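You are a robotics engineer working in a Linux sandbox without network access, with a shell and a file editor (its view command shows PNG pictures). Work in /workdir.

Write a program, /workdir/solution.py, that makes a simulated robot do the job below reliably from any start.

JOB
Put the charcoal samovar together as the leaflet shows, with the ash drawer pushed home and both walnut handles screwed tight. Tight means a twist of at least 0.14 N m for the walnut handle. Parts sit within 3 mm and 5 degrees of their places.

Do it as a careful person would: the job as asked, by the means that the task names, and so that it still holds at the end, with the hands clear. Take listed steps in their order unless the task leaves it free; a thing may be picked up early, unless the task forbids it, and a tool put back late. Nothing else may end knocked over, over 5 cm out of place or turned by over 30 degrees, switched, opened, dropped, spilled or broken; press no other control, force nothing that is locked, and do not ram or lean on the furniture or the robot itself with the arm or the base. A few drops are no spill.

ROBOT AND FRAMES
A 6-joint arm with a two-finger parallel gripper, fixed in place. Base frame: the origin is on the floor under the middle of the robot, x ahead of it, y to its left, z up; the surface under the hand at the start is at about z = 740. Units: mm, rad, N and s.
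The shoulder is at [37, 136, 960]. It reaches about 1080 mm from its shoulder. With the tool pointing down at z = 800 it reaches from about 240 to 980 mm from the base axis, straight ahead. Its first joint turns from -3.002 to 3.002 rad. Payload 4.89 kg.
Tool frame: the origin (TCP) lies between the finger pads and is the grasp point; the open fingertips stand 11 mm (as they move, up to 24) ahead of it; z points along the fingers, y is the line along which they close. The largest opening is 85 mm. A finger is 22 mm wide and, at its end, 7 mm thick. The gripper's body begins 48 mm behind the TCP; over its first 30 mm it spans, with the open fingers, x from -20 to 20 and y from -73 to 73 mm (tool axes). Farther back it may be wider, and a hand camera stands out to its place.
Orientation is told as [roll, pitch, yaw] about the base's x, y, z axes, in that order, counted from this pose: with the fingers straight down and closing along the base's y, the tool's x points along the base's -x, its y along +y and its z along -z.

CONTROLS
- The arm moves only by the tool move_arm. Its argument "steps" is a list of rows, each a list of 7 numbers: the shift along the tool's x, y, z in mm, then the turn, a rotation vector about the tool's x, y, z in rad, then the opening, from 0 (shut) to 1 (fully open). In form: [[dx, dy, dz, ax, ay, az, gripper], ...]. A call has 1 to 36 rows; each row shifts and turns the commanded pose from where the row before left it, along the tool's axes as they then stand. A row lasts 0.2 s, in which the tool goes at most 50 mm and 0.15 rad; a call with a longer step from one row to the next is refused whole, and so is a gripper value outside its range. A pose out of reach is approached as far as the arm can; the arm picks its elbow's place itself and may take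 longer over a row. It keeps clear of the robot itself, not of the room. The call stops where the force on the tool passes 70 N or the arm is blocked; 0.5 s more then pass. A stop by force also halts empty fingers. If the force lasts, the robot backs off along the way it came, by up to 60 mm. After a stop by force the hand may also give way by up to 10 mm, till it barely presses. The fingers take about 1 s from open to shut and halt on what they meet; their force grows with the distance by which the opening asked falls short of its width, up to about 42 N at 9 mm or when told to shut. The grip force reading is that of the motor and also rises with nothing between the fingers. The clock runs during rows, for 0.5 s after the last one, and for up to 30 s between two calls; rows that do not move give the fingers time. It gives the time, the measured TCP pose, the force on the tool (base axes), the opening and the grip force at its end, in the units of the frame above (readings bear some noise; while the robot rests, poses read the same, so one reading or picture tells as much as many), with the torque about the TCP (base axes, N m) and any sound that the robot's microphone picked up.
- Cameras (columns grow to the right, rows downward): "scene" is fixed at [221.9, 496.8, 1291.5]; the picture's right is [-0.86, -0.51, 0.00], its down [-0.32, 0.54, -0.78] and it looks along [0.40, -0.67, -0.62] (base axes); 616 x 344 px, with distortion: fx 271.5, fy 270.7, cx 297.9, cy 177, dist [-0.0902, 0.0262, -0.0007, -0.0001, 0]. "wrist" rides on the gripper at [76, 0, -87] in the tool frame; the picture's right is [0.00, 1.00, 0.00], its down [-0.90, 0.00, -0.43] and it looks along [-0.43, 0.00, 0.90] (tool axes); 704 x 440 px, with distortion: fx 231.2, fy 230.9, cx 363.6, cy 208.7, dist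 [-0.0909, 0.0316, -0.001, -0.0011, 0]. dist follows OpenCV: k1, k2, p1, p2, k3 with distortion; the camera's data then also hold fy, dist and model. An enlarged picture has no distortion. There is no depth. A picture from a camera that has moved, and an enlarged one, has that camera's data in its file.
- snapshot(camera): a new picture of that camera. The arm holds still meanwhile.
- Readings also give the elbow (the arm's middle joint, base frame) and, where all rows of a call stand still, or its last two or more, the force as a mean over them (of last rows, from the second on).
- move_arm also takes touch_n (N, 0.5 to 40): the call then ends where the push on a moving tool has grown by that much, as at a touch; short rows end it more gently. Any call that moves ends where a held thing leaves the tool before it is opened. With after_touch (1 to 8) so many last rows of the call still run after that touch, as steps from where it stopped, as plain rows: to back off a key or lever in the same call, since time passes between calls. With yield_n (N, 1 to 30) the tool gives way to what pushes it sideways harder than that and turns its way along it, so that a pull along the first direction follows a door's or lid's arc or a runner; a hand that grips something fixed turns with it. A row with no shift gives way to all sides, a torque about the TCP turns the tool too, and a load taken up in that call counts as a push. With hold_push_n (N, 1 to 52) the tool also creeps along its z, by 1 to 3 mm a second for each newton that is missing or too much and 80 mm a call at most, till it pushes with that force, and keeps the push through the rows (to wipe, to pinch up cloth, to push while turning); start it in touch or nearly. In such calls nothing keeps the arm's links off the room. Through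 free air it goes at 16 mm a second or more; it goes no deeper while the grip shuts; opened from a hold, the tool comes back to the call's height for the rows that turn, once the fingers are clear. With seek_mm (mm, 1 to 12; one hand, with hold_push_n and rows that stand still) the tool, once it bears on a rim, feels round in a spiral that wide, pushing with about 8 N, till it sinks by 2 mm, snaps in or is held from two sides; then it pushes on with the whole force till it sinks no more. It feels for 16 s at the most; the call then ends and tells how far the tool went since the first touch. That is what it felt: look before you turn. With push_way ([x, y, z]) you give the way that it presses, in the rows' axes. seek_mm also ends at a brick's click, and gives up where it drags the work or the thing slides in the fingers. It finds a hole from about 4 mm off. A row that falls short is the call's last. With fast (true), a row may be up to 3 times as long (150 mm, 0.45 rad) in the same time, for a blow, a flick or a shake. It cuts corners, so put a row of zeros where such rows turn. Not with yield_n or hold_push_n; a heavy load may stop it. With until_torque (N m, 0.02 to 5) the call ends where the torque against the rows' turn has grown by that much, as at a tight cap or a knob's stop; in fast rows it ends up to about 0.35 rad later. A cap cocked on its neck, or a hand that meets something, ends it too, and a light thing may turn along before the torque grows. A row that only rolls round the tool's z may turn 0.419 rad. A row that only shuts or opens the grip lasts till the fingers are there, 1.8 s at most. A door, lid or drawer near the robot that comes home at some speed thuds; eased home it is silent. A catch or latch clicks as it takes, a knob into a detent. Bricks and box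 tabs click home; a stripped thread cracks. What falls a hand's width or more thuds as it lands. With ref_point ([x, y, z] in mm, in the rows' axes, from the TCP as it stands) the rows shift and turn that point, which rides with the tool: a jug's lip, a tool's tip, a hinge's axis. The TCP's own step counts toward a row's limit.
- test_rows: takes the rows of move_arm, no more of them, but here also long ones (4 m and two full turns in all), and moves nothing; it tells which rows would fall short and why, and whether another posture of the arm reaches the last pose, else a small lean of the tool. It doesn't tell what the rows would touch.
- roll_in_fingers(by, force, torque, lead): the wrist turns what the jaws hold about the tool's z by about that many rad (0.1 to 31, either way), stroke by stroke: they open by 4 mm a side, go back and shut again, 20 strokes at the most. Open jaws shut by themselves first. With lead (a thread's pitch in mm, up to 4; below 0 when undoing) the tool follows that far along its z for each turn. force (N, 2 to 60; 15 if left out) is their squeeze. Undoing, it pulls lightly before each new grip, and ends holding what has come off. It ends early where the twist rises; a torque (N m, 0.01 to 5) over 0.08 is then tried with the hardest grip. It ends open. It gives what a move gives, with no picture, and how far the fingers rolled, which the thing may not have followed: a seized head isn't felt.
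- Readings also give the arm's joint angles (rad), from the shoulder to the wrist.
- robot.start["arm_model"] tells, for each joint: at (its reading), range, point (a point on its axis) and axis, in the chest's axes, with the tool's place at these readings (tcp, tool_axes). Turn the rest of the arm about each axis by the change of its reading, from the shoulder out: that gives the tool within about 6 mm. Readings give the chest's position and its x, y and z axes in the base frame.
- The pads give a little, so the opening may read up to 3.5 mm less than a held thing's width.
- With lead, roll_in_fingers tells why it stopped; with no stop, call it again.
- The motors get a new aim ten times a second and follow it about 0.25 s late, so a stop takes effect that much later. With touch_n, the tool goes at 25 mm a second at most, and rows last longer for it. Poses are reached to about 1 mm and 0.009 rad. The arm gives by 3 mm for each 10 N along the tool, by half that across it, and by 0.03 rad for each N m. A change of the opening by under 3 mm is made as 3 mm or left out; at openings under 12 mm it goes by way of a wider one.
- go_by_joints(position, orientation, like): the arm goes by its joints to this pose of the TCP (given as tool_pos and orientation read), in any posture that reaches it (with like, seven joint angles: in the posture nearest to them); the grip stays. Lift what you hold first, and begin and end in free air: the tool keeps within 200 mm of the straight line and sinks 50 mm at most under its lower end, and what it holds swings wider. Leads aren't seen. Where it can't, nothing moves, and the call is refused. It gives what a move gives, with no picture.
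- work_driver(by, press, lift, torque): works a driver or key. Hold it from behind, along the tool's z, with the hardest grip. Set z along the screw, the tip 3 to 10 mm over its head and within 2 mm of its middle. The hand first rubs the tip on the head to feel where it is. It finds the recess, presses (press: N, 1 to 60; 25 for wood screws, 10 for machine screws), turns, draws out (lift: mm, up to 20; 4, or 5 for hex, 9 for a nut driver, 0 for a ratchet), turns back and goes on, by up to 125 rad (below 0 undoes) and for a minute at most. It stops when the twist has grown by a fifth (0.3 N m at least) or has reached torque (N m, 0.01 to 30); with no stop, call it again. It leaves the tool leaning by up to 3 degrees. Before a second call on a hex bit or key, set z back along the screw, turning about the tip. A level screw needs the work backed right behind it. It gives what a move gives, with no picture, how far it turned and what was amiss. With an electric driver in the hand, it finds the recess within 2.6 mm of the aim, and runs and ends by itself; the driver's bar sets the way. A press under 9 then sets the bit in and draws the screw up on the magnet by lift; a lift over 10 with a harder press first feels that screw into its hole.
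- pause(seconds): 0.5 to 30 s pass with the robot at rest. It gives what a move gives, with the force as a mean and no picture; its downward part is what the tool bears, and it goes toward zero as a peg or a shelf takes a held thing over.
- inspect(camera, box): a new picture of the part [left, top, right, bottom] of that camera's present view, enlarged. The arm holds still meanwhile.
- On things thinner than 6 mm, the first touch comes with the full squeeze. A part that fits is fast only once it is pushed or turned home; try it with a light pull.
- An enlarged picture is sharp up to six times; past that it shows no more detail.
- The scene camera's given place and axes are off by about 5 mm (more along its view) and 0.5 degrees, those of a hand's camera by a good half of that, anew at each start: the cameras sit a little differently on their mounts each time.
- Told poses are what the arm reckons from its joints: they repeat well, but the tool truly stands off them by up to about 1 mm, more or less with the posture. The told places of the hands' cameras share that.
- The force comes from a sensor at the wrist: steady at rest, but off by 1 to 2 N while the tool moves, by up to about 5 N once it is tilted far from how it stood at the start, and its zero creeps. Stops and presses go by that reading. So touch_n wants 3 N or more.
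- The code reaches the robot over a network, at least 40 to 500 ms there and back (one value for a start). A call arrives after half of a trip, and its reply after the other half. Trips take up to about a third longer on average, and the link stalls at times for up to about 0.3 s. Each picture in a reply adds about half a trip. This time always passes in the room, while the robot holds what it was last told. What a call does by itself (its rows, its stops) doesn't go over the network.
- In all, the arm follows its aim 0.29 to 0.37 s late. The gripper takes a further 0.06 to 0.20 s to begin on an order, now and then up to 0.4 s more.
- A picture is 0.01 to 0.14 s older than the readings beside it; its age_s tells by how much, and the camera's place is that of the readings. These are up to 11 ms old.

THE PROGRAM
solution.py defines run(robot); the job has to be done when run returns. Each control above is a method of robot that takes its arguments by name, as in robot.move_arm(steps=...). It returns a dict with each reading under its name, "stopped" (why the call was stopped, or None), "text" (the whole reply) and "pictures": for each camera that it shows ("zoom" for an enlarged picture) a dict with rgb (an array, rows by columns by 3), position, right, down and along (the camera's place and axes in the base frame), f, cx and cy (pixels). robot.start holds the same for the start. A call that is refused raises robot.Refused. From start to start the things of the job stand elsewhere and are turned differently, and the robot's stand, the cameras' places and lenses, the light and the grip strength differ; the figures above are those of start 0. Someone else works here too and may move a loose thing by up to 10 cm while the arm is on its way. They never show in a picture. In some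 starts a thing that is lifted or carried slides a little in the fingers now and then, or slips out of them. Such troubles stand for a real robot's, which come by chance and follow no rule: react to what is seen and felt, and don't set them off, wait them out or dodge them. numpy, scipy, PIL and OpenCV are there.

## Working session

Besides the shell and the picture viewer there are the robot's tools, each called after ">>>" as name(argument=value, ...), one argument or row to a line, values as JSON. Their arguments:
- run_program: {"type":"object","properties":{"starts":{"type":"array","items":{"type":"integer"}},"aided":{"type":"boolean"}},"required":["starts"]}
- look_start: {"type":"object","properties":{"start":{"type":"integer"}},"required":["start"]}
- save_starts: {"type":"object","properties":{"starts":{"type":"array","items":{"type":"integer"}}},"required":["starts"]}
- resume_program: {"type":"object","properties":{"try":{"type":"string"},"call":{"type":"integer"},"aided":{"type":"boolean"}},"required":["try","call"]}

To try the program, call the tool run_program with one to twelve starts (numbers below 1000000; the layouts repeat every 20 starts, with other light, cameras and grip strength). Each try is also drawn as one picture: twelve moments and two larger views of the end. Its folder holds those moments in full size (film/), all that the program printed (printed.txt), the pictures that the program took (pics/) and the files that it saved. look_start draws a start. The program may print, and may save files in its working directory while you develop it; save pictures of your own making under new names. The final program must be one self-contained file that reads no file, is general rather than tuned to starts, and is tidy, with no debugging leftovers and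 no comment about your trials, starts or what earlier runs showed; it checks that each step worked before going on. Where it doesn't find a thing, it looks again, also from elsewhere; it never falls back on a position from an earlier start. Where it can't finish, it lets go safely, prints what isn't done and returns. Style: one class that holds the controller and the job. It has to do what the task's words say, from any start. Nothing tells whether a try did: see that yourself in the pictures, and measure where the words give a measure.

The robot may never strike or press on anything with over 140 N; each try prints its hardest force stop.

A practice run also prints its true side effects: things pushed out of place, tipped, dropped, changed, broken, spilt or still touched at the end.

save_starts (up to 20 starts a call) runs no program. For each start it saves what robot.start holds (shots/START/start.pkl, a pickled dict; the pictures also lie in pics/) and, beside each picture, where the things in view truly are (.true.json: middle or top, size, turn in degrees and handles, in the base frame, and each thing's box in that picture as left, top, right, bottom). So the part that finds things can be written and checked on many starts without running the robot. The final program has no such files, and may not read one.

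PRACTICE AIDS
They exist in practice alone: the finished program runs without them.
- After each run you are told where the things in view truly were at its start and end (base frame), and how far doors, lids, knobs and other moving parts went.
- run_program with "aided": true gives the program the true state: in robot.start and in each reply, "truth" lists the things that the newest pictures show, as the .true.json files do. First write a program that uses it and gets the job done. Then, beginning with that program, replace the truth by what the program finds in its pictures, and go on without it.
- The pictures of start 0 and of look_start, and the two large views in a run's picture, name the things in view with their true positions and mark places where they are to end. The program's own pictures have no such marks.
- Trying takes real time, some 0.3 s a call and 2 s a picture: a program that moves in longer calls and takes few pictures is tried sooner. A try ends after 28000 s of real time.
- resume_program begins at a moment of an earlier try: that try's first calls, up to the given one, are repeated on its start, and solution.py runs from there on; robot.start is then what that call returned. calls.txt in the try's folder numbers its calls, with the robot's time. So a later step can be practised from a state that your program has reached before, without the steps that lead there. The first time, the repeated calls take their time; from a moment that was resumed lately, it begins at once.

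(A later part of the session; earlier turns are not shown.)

View /workdir/m.png

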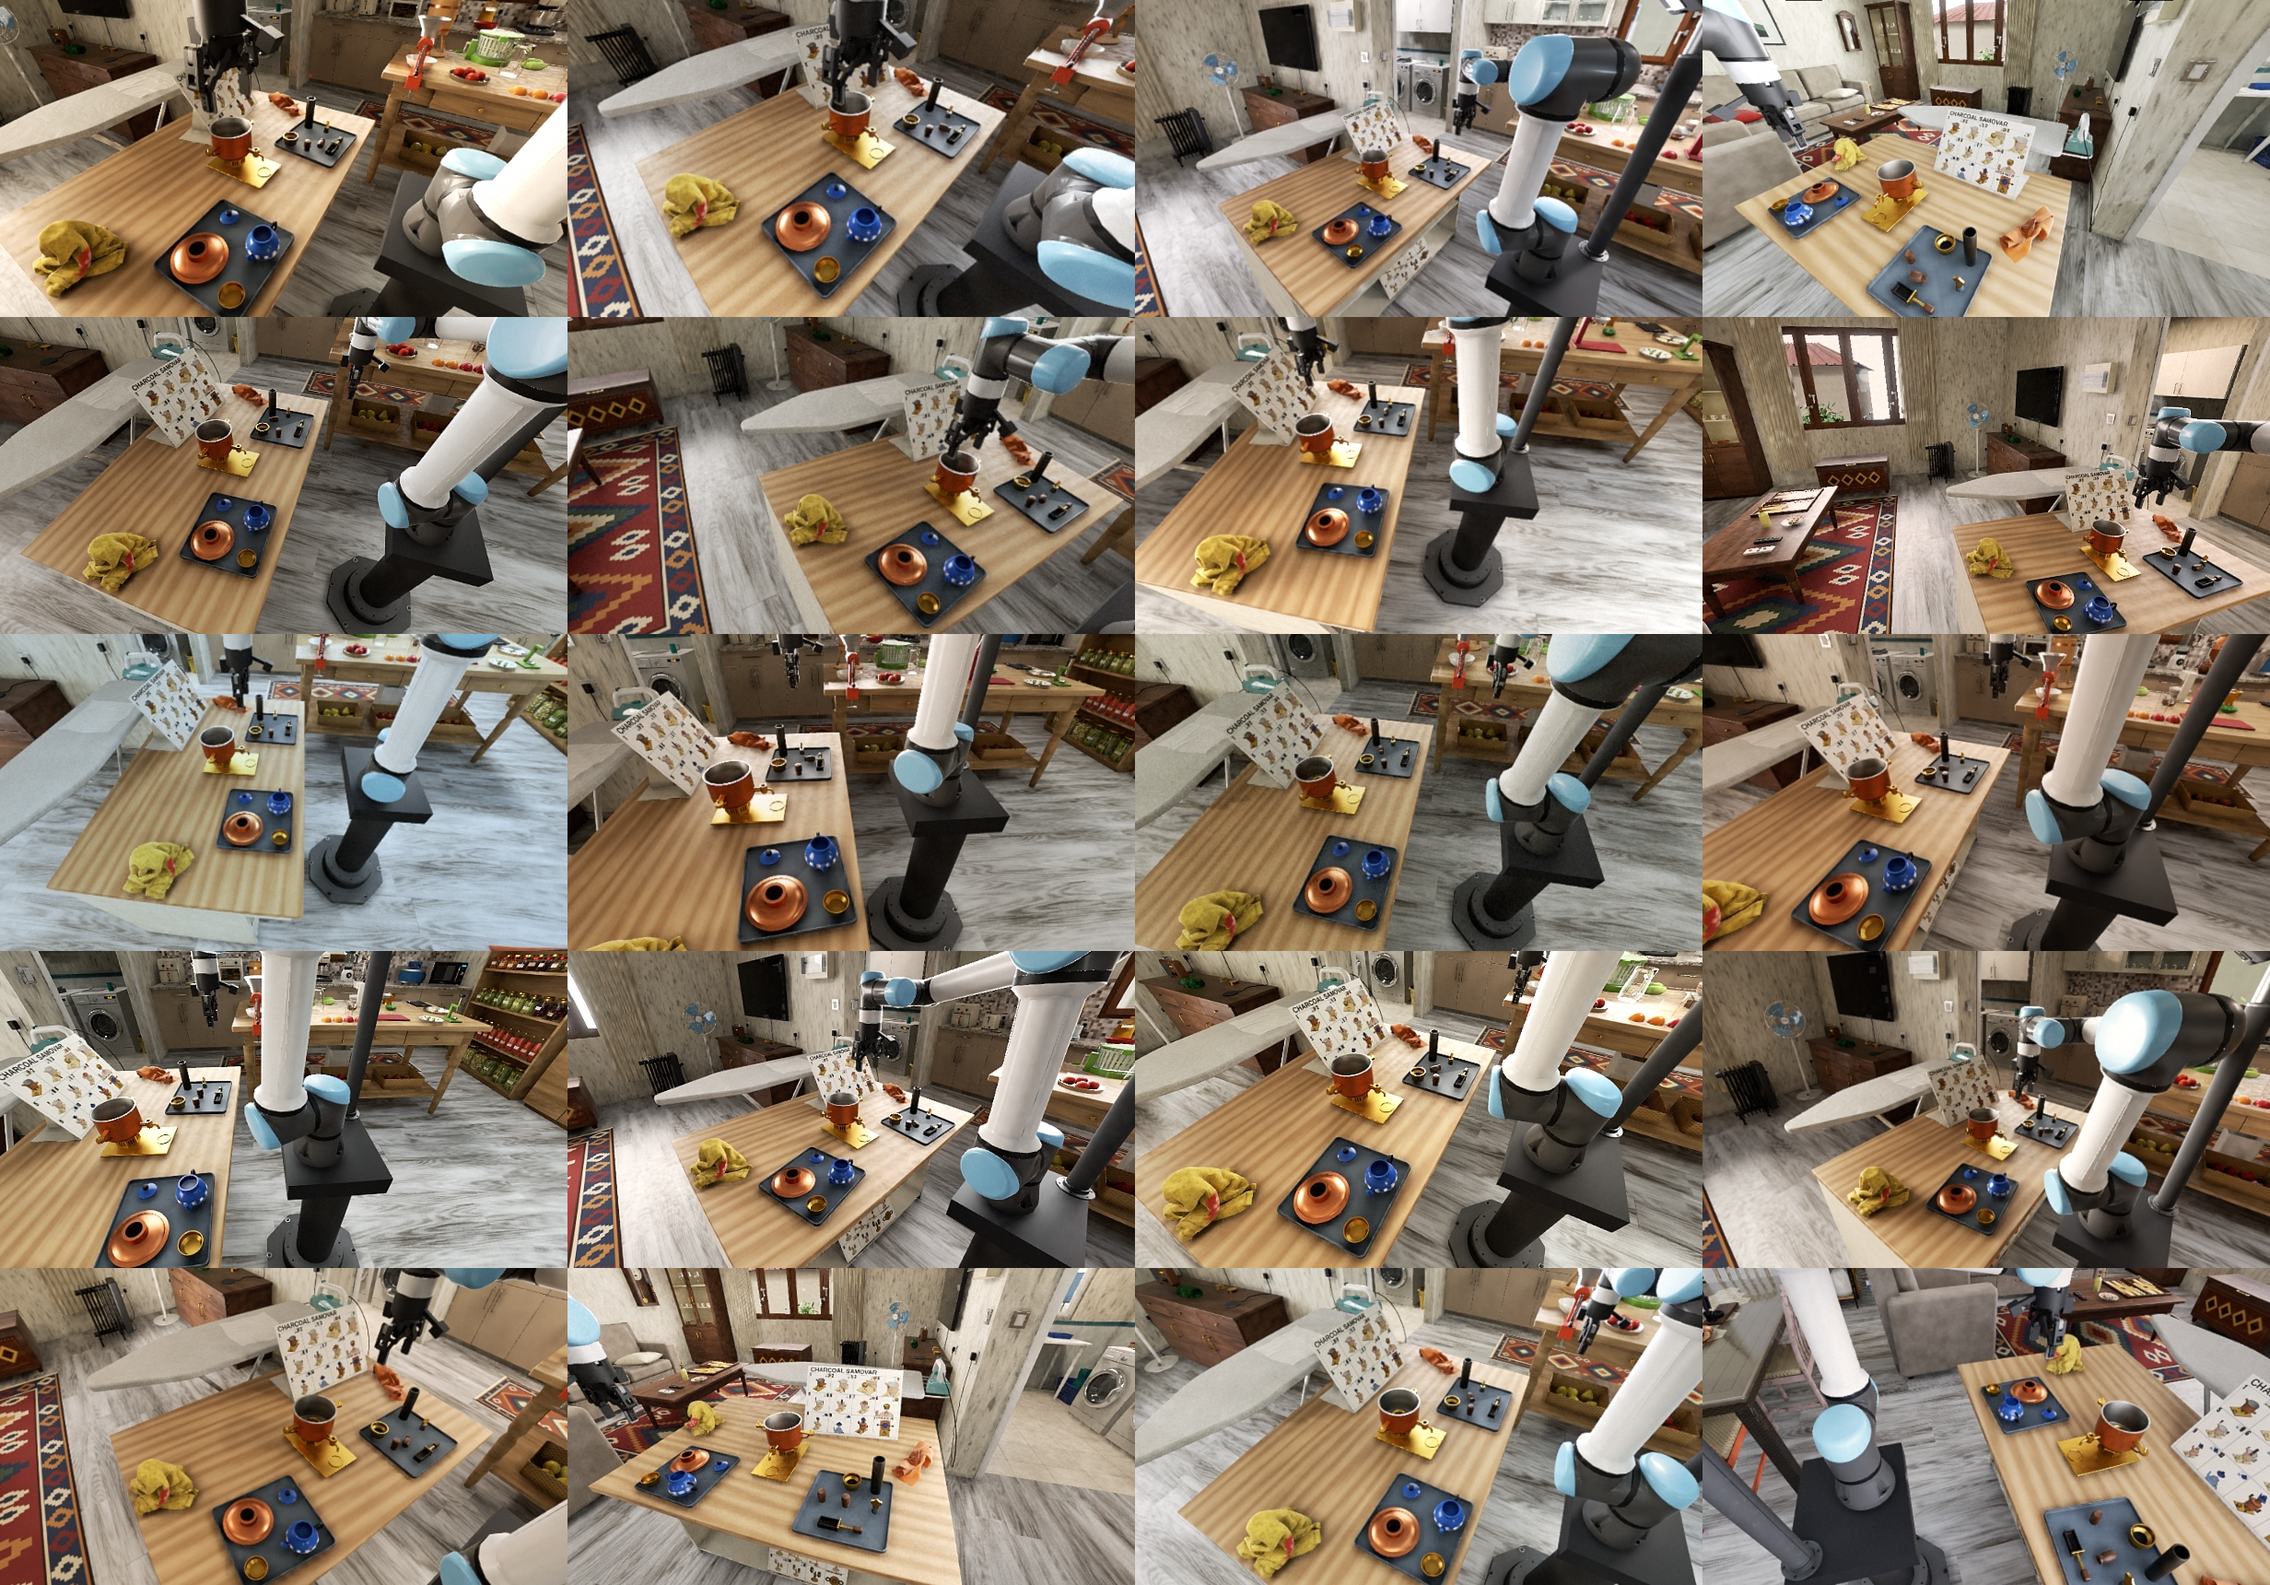

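```bash
cd /workdir && ls && wc -l src/*.py && cat mk.sh && cat tail.py && ls runs | tail -30
```

```text
__pycache__
ba.py
cal.pkl
col.pkl
det.pkl
dev.py
dims.py
e1.py
e2.py
e3.py
e_.py
ed.py
f1.py
fitdims.py
fitshape.py
g1.py
g1_0.pkl
g1_0.txt
g1_1.pkl
g2.py
g3.py
g4.py
g5.py
g6.py
g7.py
g8.py
g9.py
geo.py
gh0.pkl
gh1.pkl
h1.py
h2.py
h3.py
h4.py
h5.py
h6.py
h7.py
h8.py
k1.py
k2.py
k3.py
k4.py
k5.py
k6.py
lf.py
lib.py
m.png
m2.png
m_scene0.png
m_scene1.png
m_wrist0.png
m_wrist1.png
meas.py
mech.py
mem.py
mk.sh
mont.py
o1.txt
o2.txt
p1.txt
p2.txt
pal.json
parts.json
pics
plan.py
q.py
res.py
rows0.pkl
rows1.pkl
rp.py
runs
sam.json
sam0.json
sam2.json
shots
solution.py
src
src_014
src_015
src_017
src_020
st.py
start0
survey.py
t.py
t1.py
t10.py
t2.py
t3.py
t4.py
t5.py
t6.py
t7.py
t8.py
t9.py
tab.py
tab.txt
tail.py
tm.py
w1.py
  299 src/a_geo.py
  379 src/b_vis.py
  136 src/c_job.py
  244 src/d_arm.py
  247 src/e_see.py
  476 src/f_do.py
 1781 total
#!/bin/sh
cd /workdir; if [ "$1" = final ]; then cat src/*.py > solution.py; else cat src/*.py tail.py | sed "s/^MODE='job'/MODE='${1:-job}'/" > solution.py; fi; python -c "import ast;ast.parse(open('solution.py').read())"; python -m pyflakes solution.py 2>/dev/null | head


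# ===== development only =====
import pickle, time, traceback
MODE='job'
_KIND={'charcoal samovar':'samovar','slate fittings tray':'tray','slate samovar tray':'tray','enamel teapot':'teapot','enamel teapot lid':'teapot lid'}
_log=open('log.txt','w',buffering=1); _print=print
def print(*a):
    _print(*a,file=_log)
    if str(a[0])[:4] in ('Once','Stop','Not ','The ','END ','Look','Trac'): _print(*a)
def _f(v): return np.round(np.asarray(v,float),1).tolist()
class Spy:
    def __init__(s,robot): s.r=robot; s.start=robot.start; s.Refused=robot.Refused; s.n=0; s.truth=robot.start.get('truth'); s.before=None; s.clock=0
    def __getattr__(s,name):
        def call(**k):
            if s.before and name!='inspect': s.before()
            r=getattr(s.r,name)(**k); s.n+=1
            s.clock=r.get('clock',s.clock)
            if r.get('truth'): s.truth=r['truth']
            if name!='inspect':
                print(f"   #{s.n} t{s.clock:.0f} {name} n{len(k.get('steps',[]))} { {a:b for a,b in k.items() if a!='steps'} or ''} {r['tool_pos']} {r['orientation']} F{r['contact_force']} gap {r['finger_gap']} {r.get('fingers rolled','')} {str(r['stopped'] or '')[:70]} {[l for l in r['text'].splitlines() if 'sound' in l.lower() or 'hear' in l.lower()] or ''}")
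            return r
        return call
_judge=judge
class Dev(SamovarBuilder):
    def __init__(s,robot):
        super().__init__(Spy(robot)); s.last=None; s.np=0; s.robot.before=s.dump; s.first={k:v for k,v in robot.start.items() if k not in('truth','pictures')}; s.first['pictures']={'wrist':dict(s.lens,rgb=np.zeros((*s.lens['rgb'].shape[:2],0)))}
    def picture(s,points):
        s.dump(); v=super().picture(points); s.last=v; v.mount_error=s.mount_error; s.np+=1; s.t0=time.process_time()
        print(f'   #{s.robot.n} picture {s.np} f={v.focal:.0f}')
        pickle.dump(dict(image=v.image.astype(np.float16),camera=v.camera,focal=v.focal,centre=v.centre,tool=s.tool,gap=s.reading['finger_gap'],table=s.table,mount_error=s.mount_error,gains=s.gains,call=s.robot.n,start=s.first,seats=[t.seat for t in s.steps],done=[t.part is not None for t in s.steps],truth=s.robot.truth,
            things=[(t.kind,t.state,t.pose) for t in s.solids()],grip=s.grip and vars(s.grip)),open(f'v{s.np:03d}.pkl','wb'))
        return v
    def dump(s):
        v,s.last=s.last,None
        if v is None: return
        im=np.ascontiguousarray(v.image.clip(0,255).astype(np.uint8)); txt=[]
        for t in s.solids():
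            if t.state=='missing': continue
            _,uv,_,_=outline(v,t.model,inv(v.camera)@t.pose,screen_triangles(v,t),500)
            for u in uv: cv2.circle(im,(int(u[0]*16),int(u[1]*16)),10,{'loose':(0,255,0),'held':(255,0,255),'seated':(0,255,255)}[t.state],-1,cv2.LINE_AA,4)
            j=judge(v,t,v.colours)
            if j.shown>0.08: txt.append(f'{t.kind[-6:]}:{t.state[0]} s{j.shown:.2f} e{j.edges:.2f} c{j.colours:.2f} {s.err(t)}')
        print(f'      cpu {time.process_time()-s.t0:.1f} | '+' | '.join(txt))
        im=np.ascontiguousarray(im[::-1,::-1,::-1]); cv2.putText(im,str(s.np),(8,24),0,0.8,(255,255,255),2); cv2.imwrite(f'o{s.np:03d}.jpg',im)
    def err(s,t):
        c=[x for x in s.robot.truth or [] if _KIND.get(x['name'],x['name'])==t.kind]
        if not c: return ''
        m=middle_of(t)
        x=min(c,key=lambda x:norm(m-x['centre']))
        return f"d{_f(m-x['centre'])} t{np.degrees(tilt_of(t.pose)):.0f}/{x['tilt']}"
    def pick(s,part,grip):
        print(f'PICK {part.kind} {_f(part.pose[:3,3])} tilt {tilt_of(part.pose):.2f} cost {grip.cost:.2f} open {grip.opening} {course_of(part.pose@grip.tool)[3:].round(2)} -> {course_of(grip.goal@grip.tool)[3:].round(2)}')
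        super().pick(part,grip)
    def measure_in_hand(s,view):
        a=s.in_hand; super().measure_in_hand(view); p=apply(a,s.held.model.middle)
        print('      in hand shift',_f(apply(s.in_hand,s.held.model.middle)-p),'turn',turn_of(s.in_hand@inv(a)).round(3))
    def check_samovar(s,view,least):
        a=s.samovar.pose; r=super().check_samovar(view,least); print('      samovar',r,_f(s.samovar.pose[:3,3]-a[:3,3]),turn_of(s.samovar.pose@inv(a))[2].round(4)); return r
    def push_home(s,step,left):
        r=super().push_home(step,left); print('      push_home',r,'off seat',_f(s.held.pose[:3,3]-s.seat_of(step)[:3,3])); return r
    def sits(s,part,step):
        r=super().sits(part,step); seat=s.samovar.pose@step.seat
        if s.off_seat(part,step)[0]<30: print('SEATED',r,part.kind,'off',_f(part.pose[:3,3]-seat[:3,3]),turn_of(inv(nearest_alike(part.kind,seat,part.pose))@part.pose).round(3))
        return r
    def take_reply(s,reply,aim=None):
        if aim is not None and not reply['stopped'] and norm(aim[:3,3]-reply['tool_pos'])>2: print('      LAG',_f(reply['tool_pos']-aim[:3,3]),reply['text'][-200:].replace('\n',' / ') if norm(aim[:3,3]-reply['tool_pos'])>5 else '')
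        super().take_reply(reply,aim)
    def calibrate(s):
        r=super().calibrate(); print('CALIB',r,_f(s.samovar.pose[:3,3]),_f(s.mount_error[:3,3]),turn_of(s.mount_error).round(4)); return r
STATE=None
def resumed(robot):
    import base64; z=pickle.loads(base64.b64decode(STATE)); now=robot.start; robot=Spy(robot); robot.start=z['start']
    d=Dev(robot); d.robot=robot; robot.before=d.dump; d.table=z['table']; d.mount_error=z['mount_error']; d.gains=z['gains']; d.opening=z['gap']
    for k,state,P in z['things']:
        t=next(t for t in [d.samovar,d.holder,*d.trays,*d.parts] if t.kind==k and t.pose is None); t.pose=P; t.state=state; t.tight=state=='seated'; t.taken_at=P
    d.take_reply(robot.pause(seconds=0.5)); d.survey=lambda: None
    for t,P in zip(d.steps,z['seats'] or []): t.seat=P
    d.steps=d.steps[z['span'][0]:z['span'][1]]
    return d
def run(robot):
    d=resumed(robot) if STATE else Dev(robot)
    if 'top' in MODE: d.steps=d.steps[5:]
    if 'low' in MODE: d.steps=d.steps[:5]
    try: d.survey() if MODE=='survey' else d.run()
    except Exception: print(traceback.format_exc())
    d.dump(); print('END clock',d.robot.clock,'cpu',time.process_time(),'MB',__import__('resource').getrusage(0).ru_maxrss>>10)
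if MODE.startswith('drop'):
    _rng=np.random.default_rng(int(time.time()*1000)%100000)
    _travel,_call=Dev.travel,Spy.__getattr__
    def _t(s,goal):
        p=s.held
        if p is not None and not getattr(p,'dropped',False) and _rng.random()<(0.8 if 'late' not in MODE else 1.0 if 'low' in MODE else 0.6): s.robot.__dict__['drop']=(s.grip.width+14)/85
        if p is not None: p.dropped=True
        _travel(s,goal)
    def _c(s,name):
        f=_call(s,name); o=s.__dict__.get('drop')
        if name!='move_arm' or not o: return f
        def call(steps):
            s.drop=None; k=int(_rng.integers(int(len(steps)*0.55) if 'late' in MODE else 3,max(len(steps)-3,5))); print('Once DROP at row',k,'of',len(steps))
            r=f(steps=steps[:k]+[x[:6]+[min(o,1)] for x in steps[k:k+2]]); return dict(r,stopped='the held thing left the tool')
        return call
    Dev.travel=_t; Spy.__getattr__=_c
    def _screw(s):
        part,s.held=s.held,None; s.take_reply(s.robot.roll_in_fingers(by=4,force=15,torque=TIGHT,lead=1.0)); part.tight=True; s.held,s.grip.opening=part,s.reading['finger_gap']
        for st in s.steps:
            if st.kind==part.kind and s.off_seat(part,st)[0]<12: st.seat=st.seat@pose((0,0,5.3))
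    Dev.screw_tight=_screw
    _do=Dev.do_step
    def _d(s,step):
        try: _do(s,step)
        except LookupError as e:
            print('Stopped step:',e); s.give_up_hold()
            if step.kind in('fire pipe','pierced crown','teapot'): raise
    Dev.do_step=_d; Dev.look_over=lambda s: [setattr(t,'part',t.part or t) for t in s.steps]
018_start59
019_start12
019_start14
019_start16
019_start17
019_start2
019_start4
019_start5
019_start7
020_start39
020_start41
020_start46
020_start50
020_start52
020_start54
020_start55
020_start56
020_start57
020_start58
020_start64
020_start79
021_start15
022_start1
022_start12
022_start15
022_start17
022_start18
022_start3
022_start6
022_start9
```

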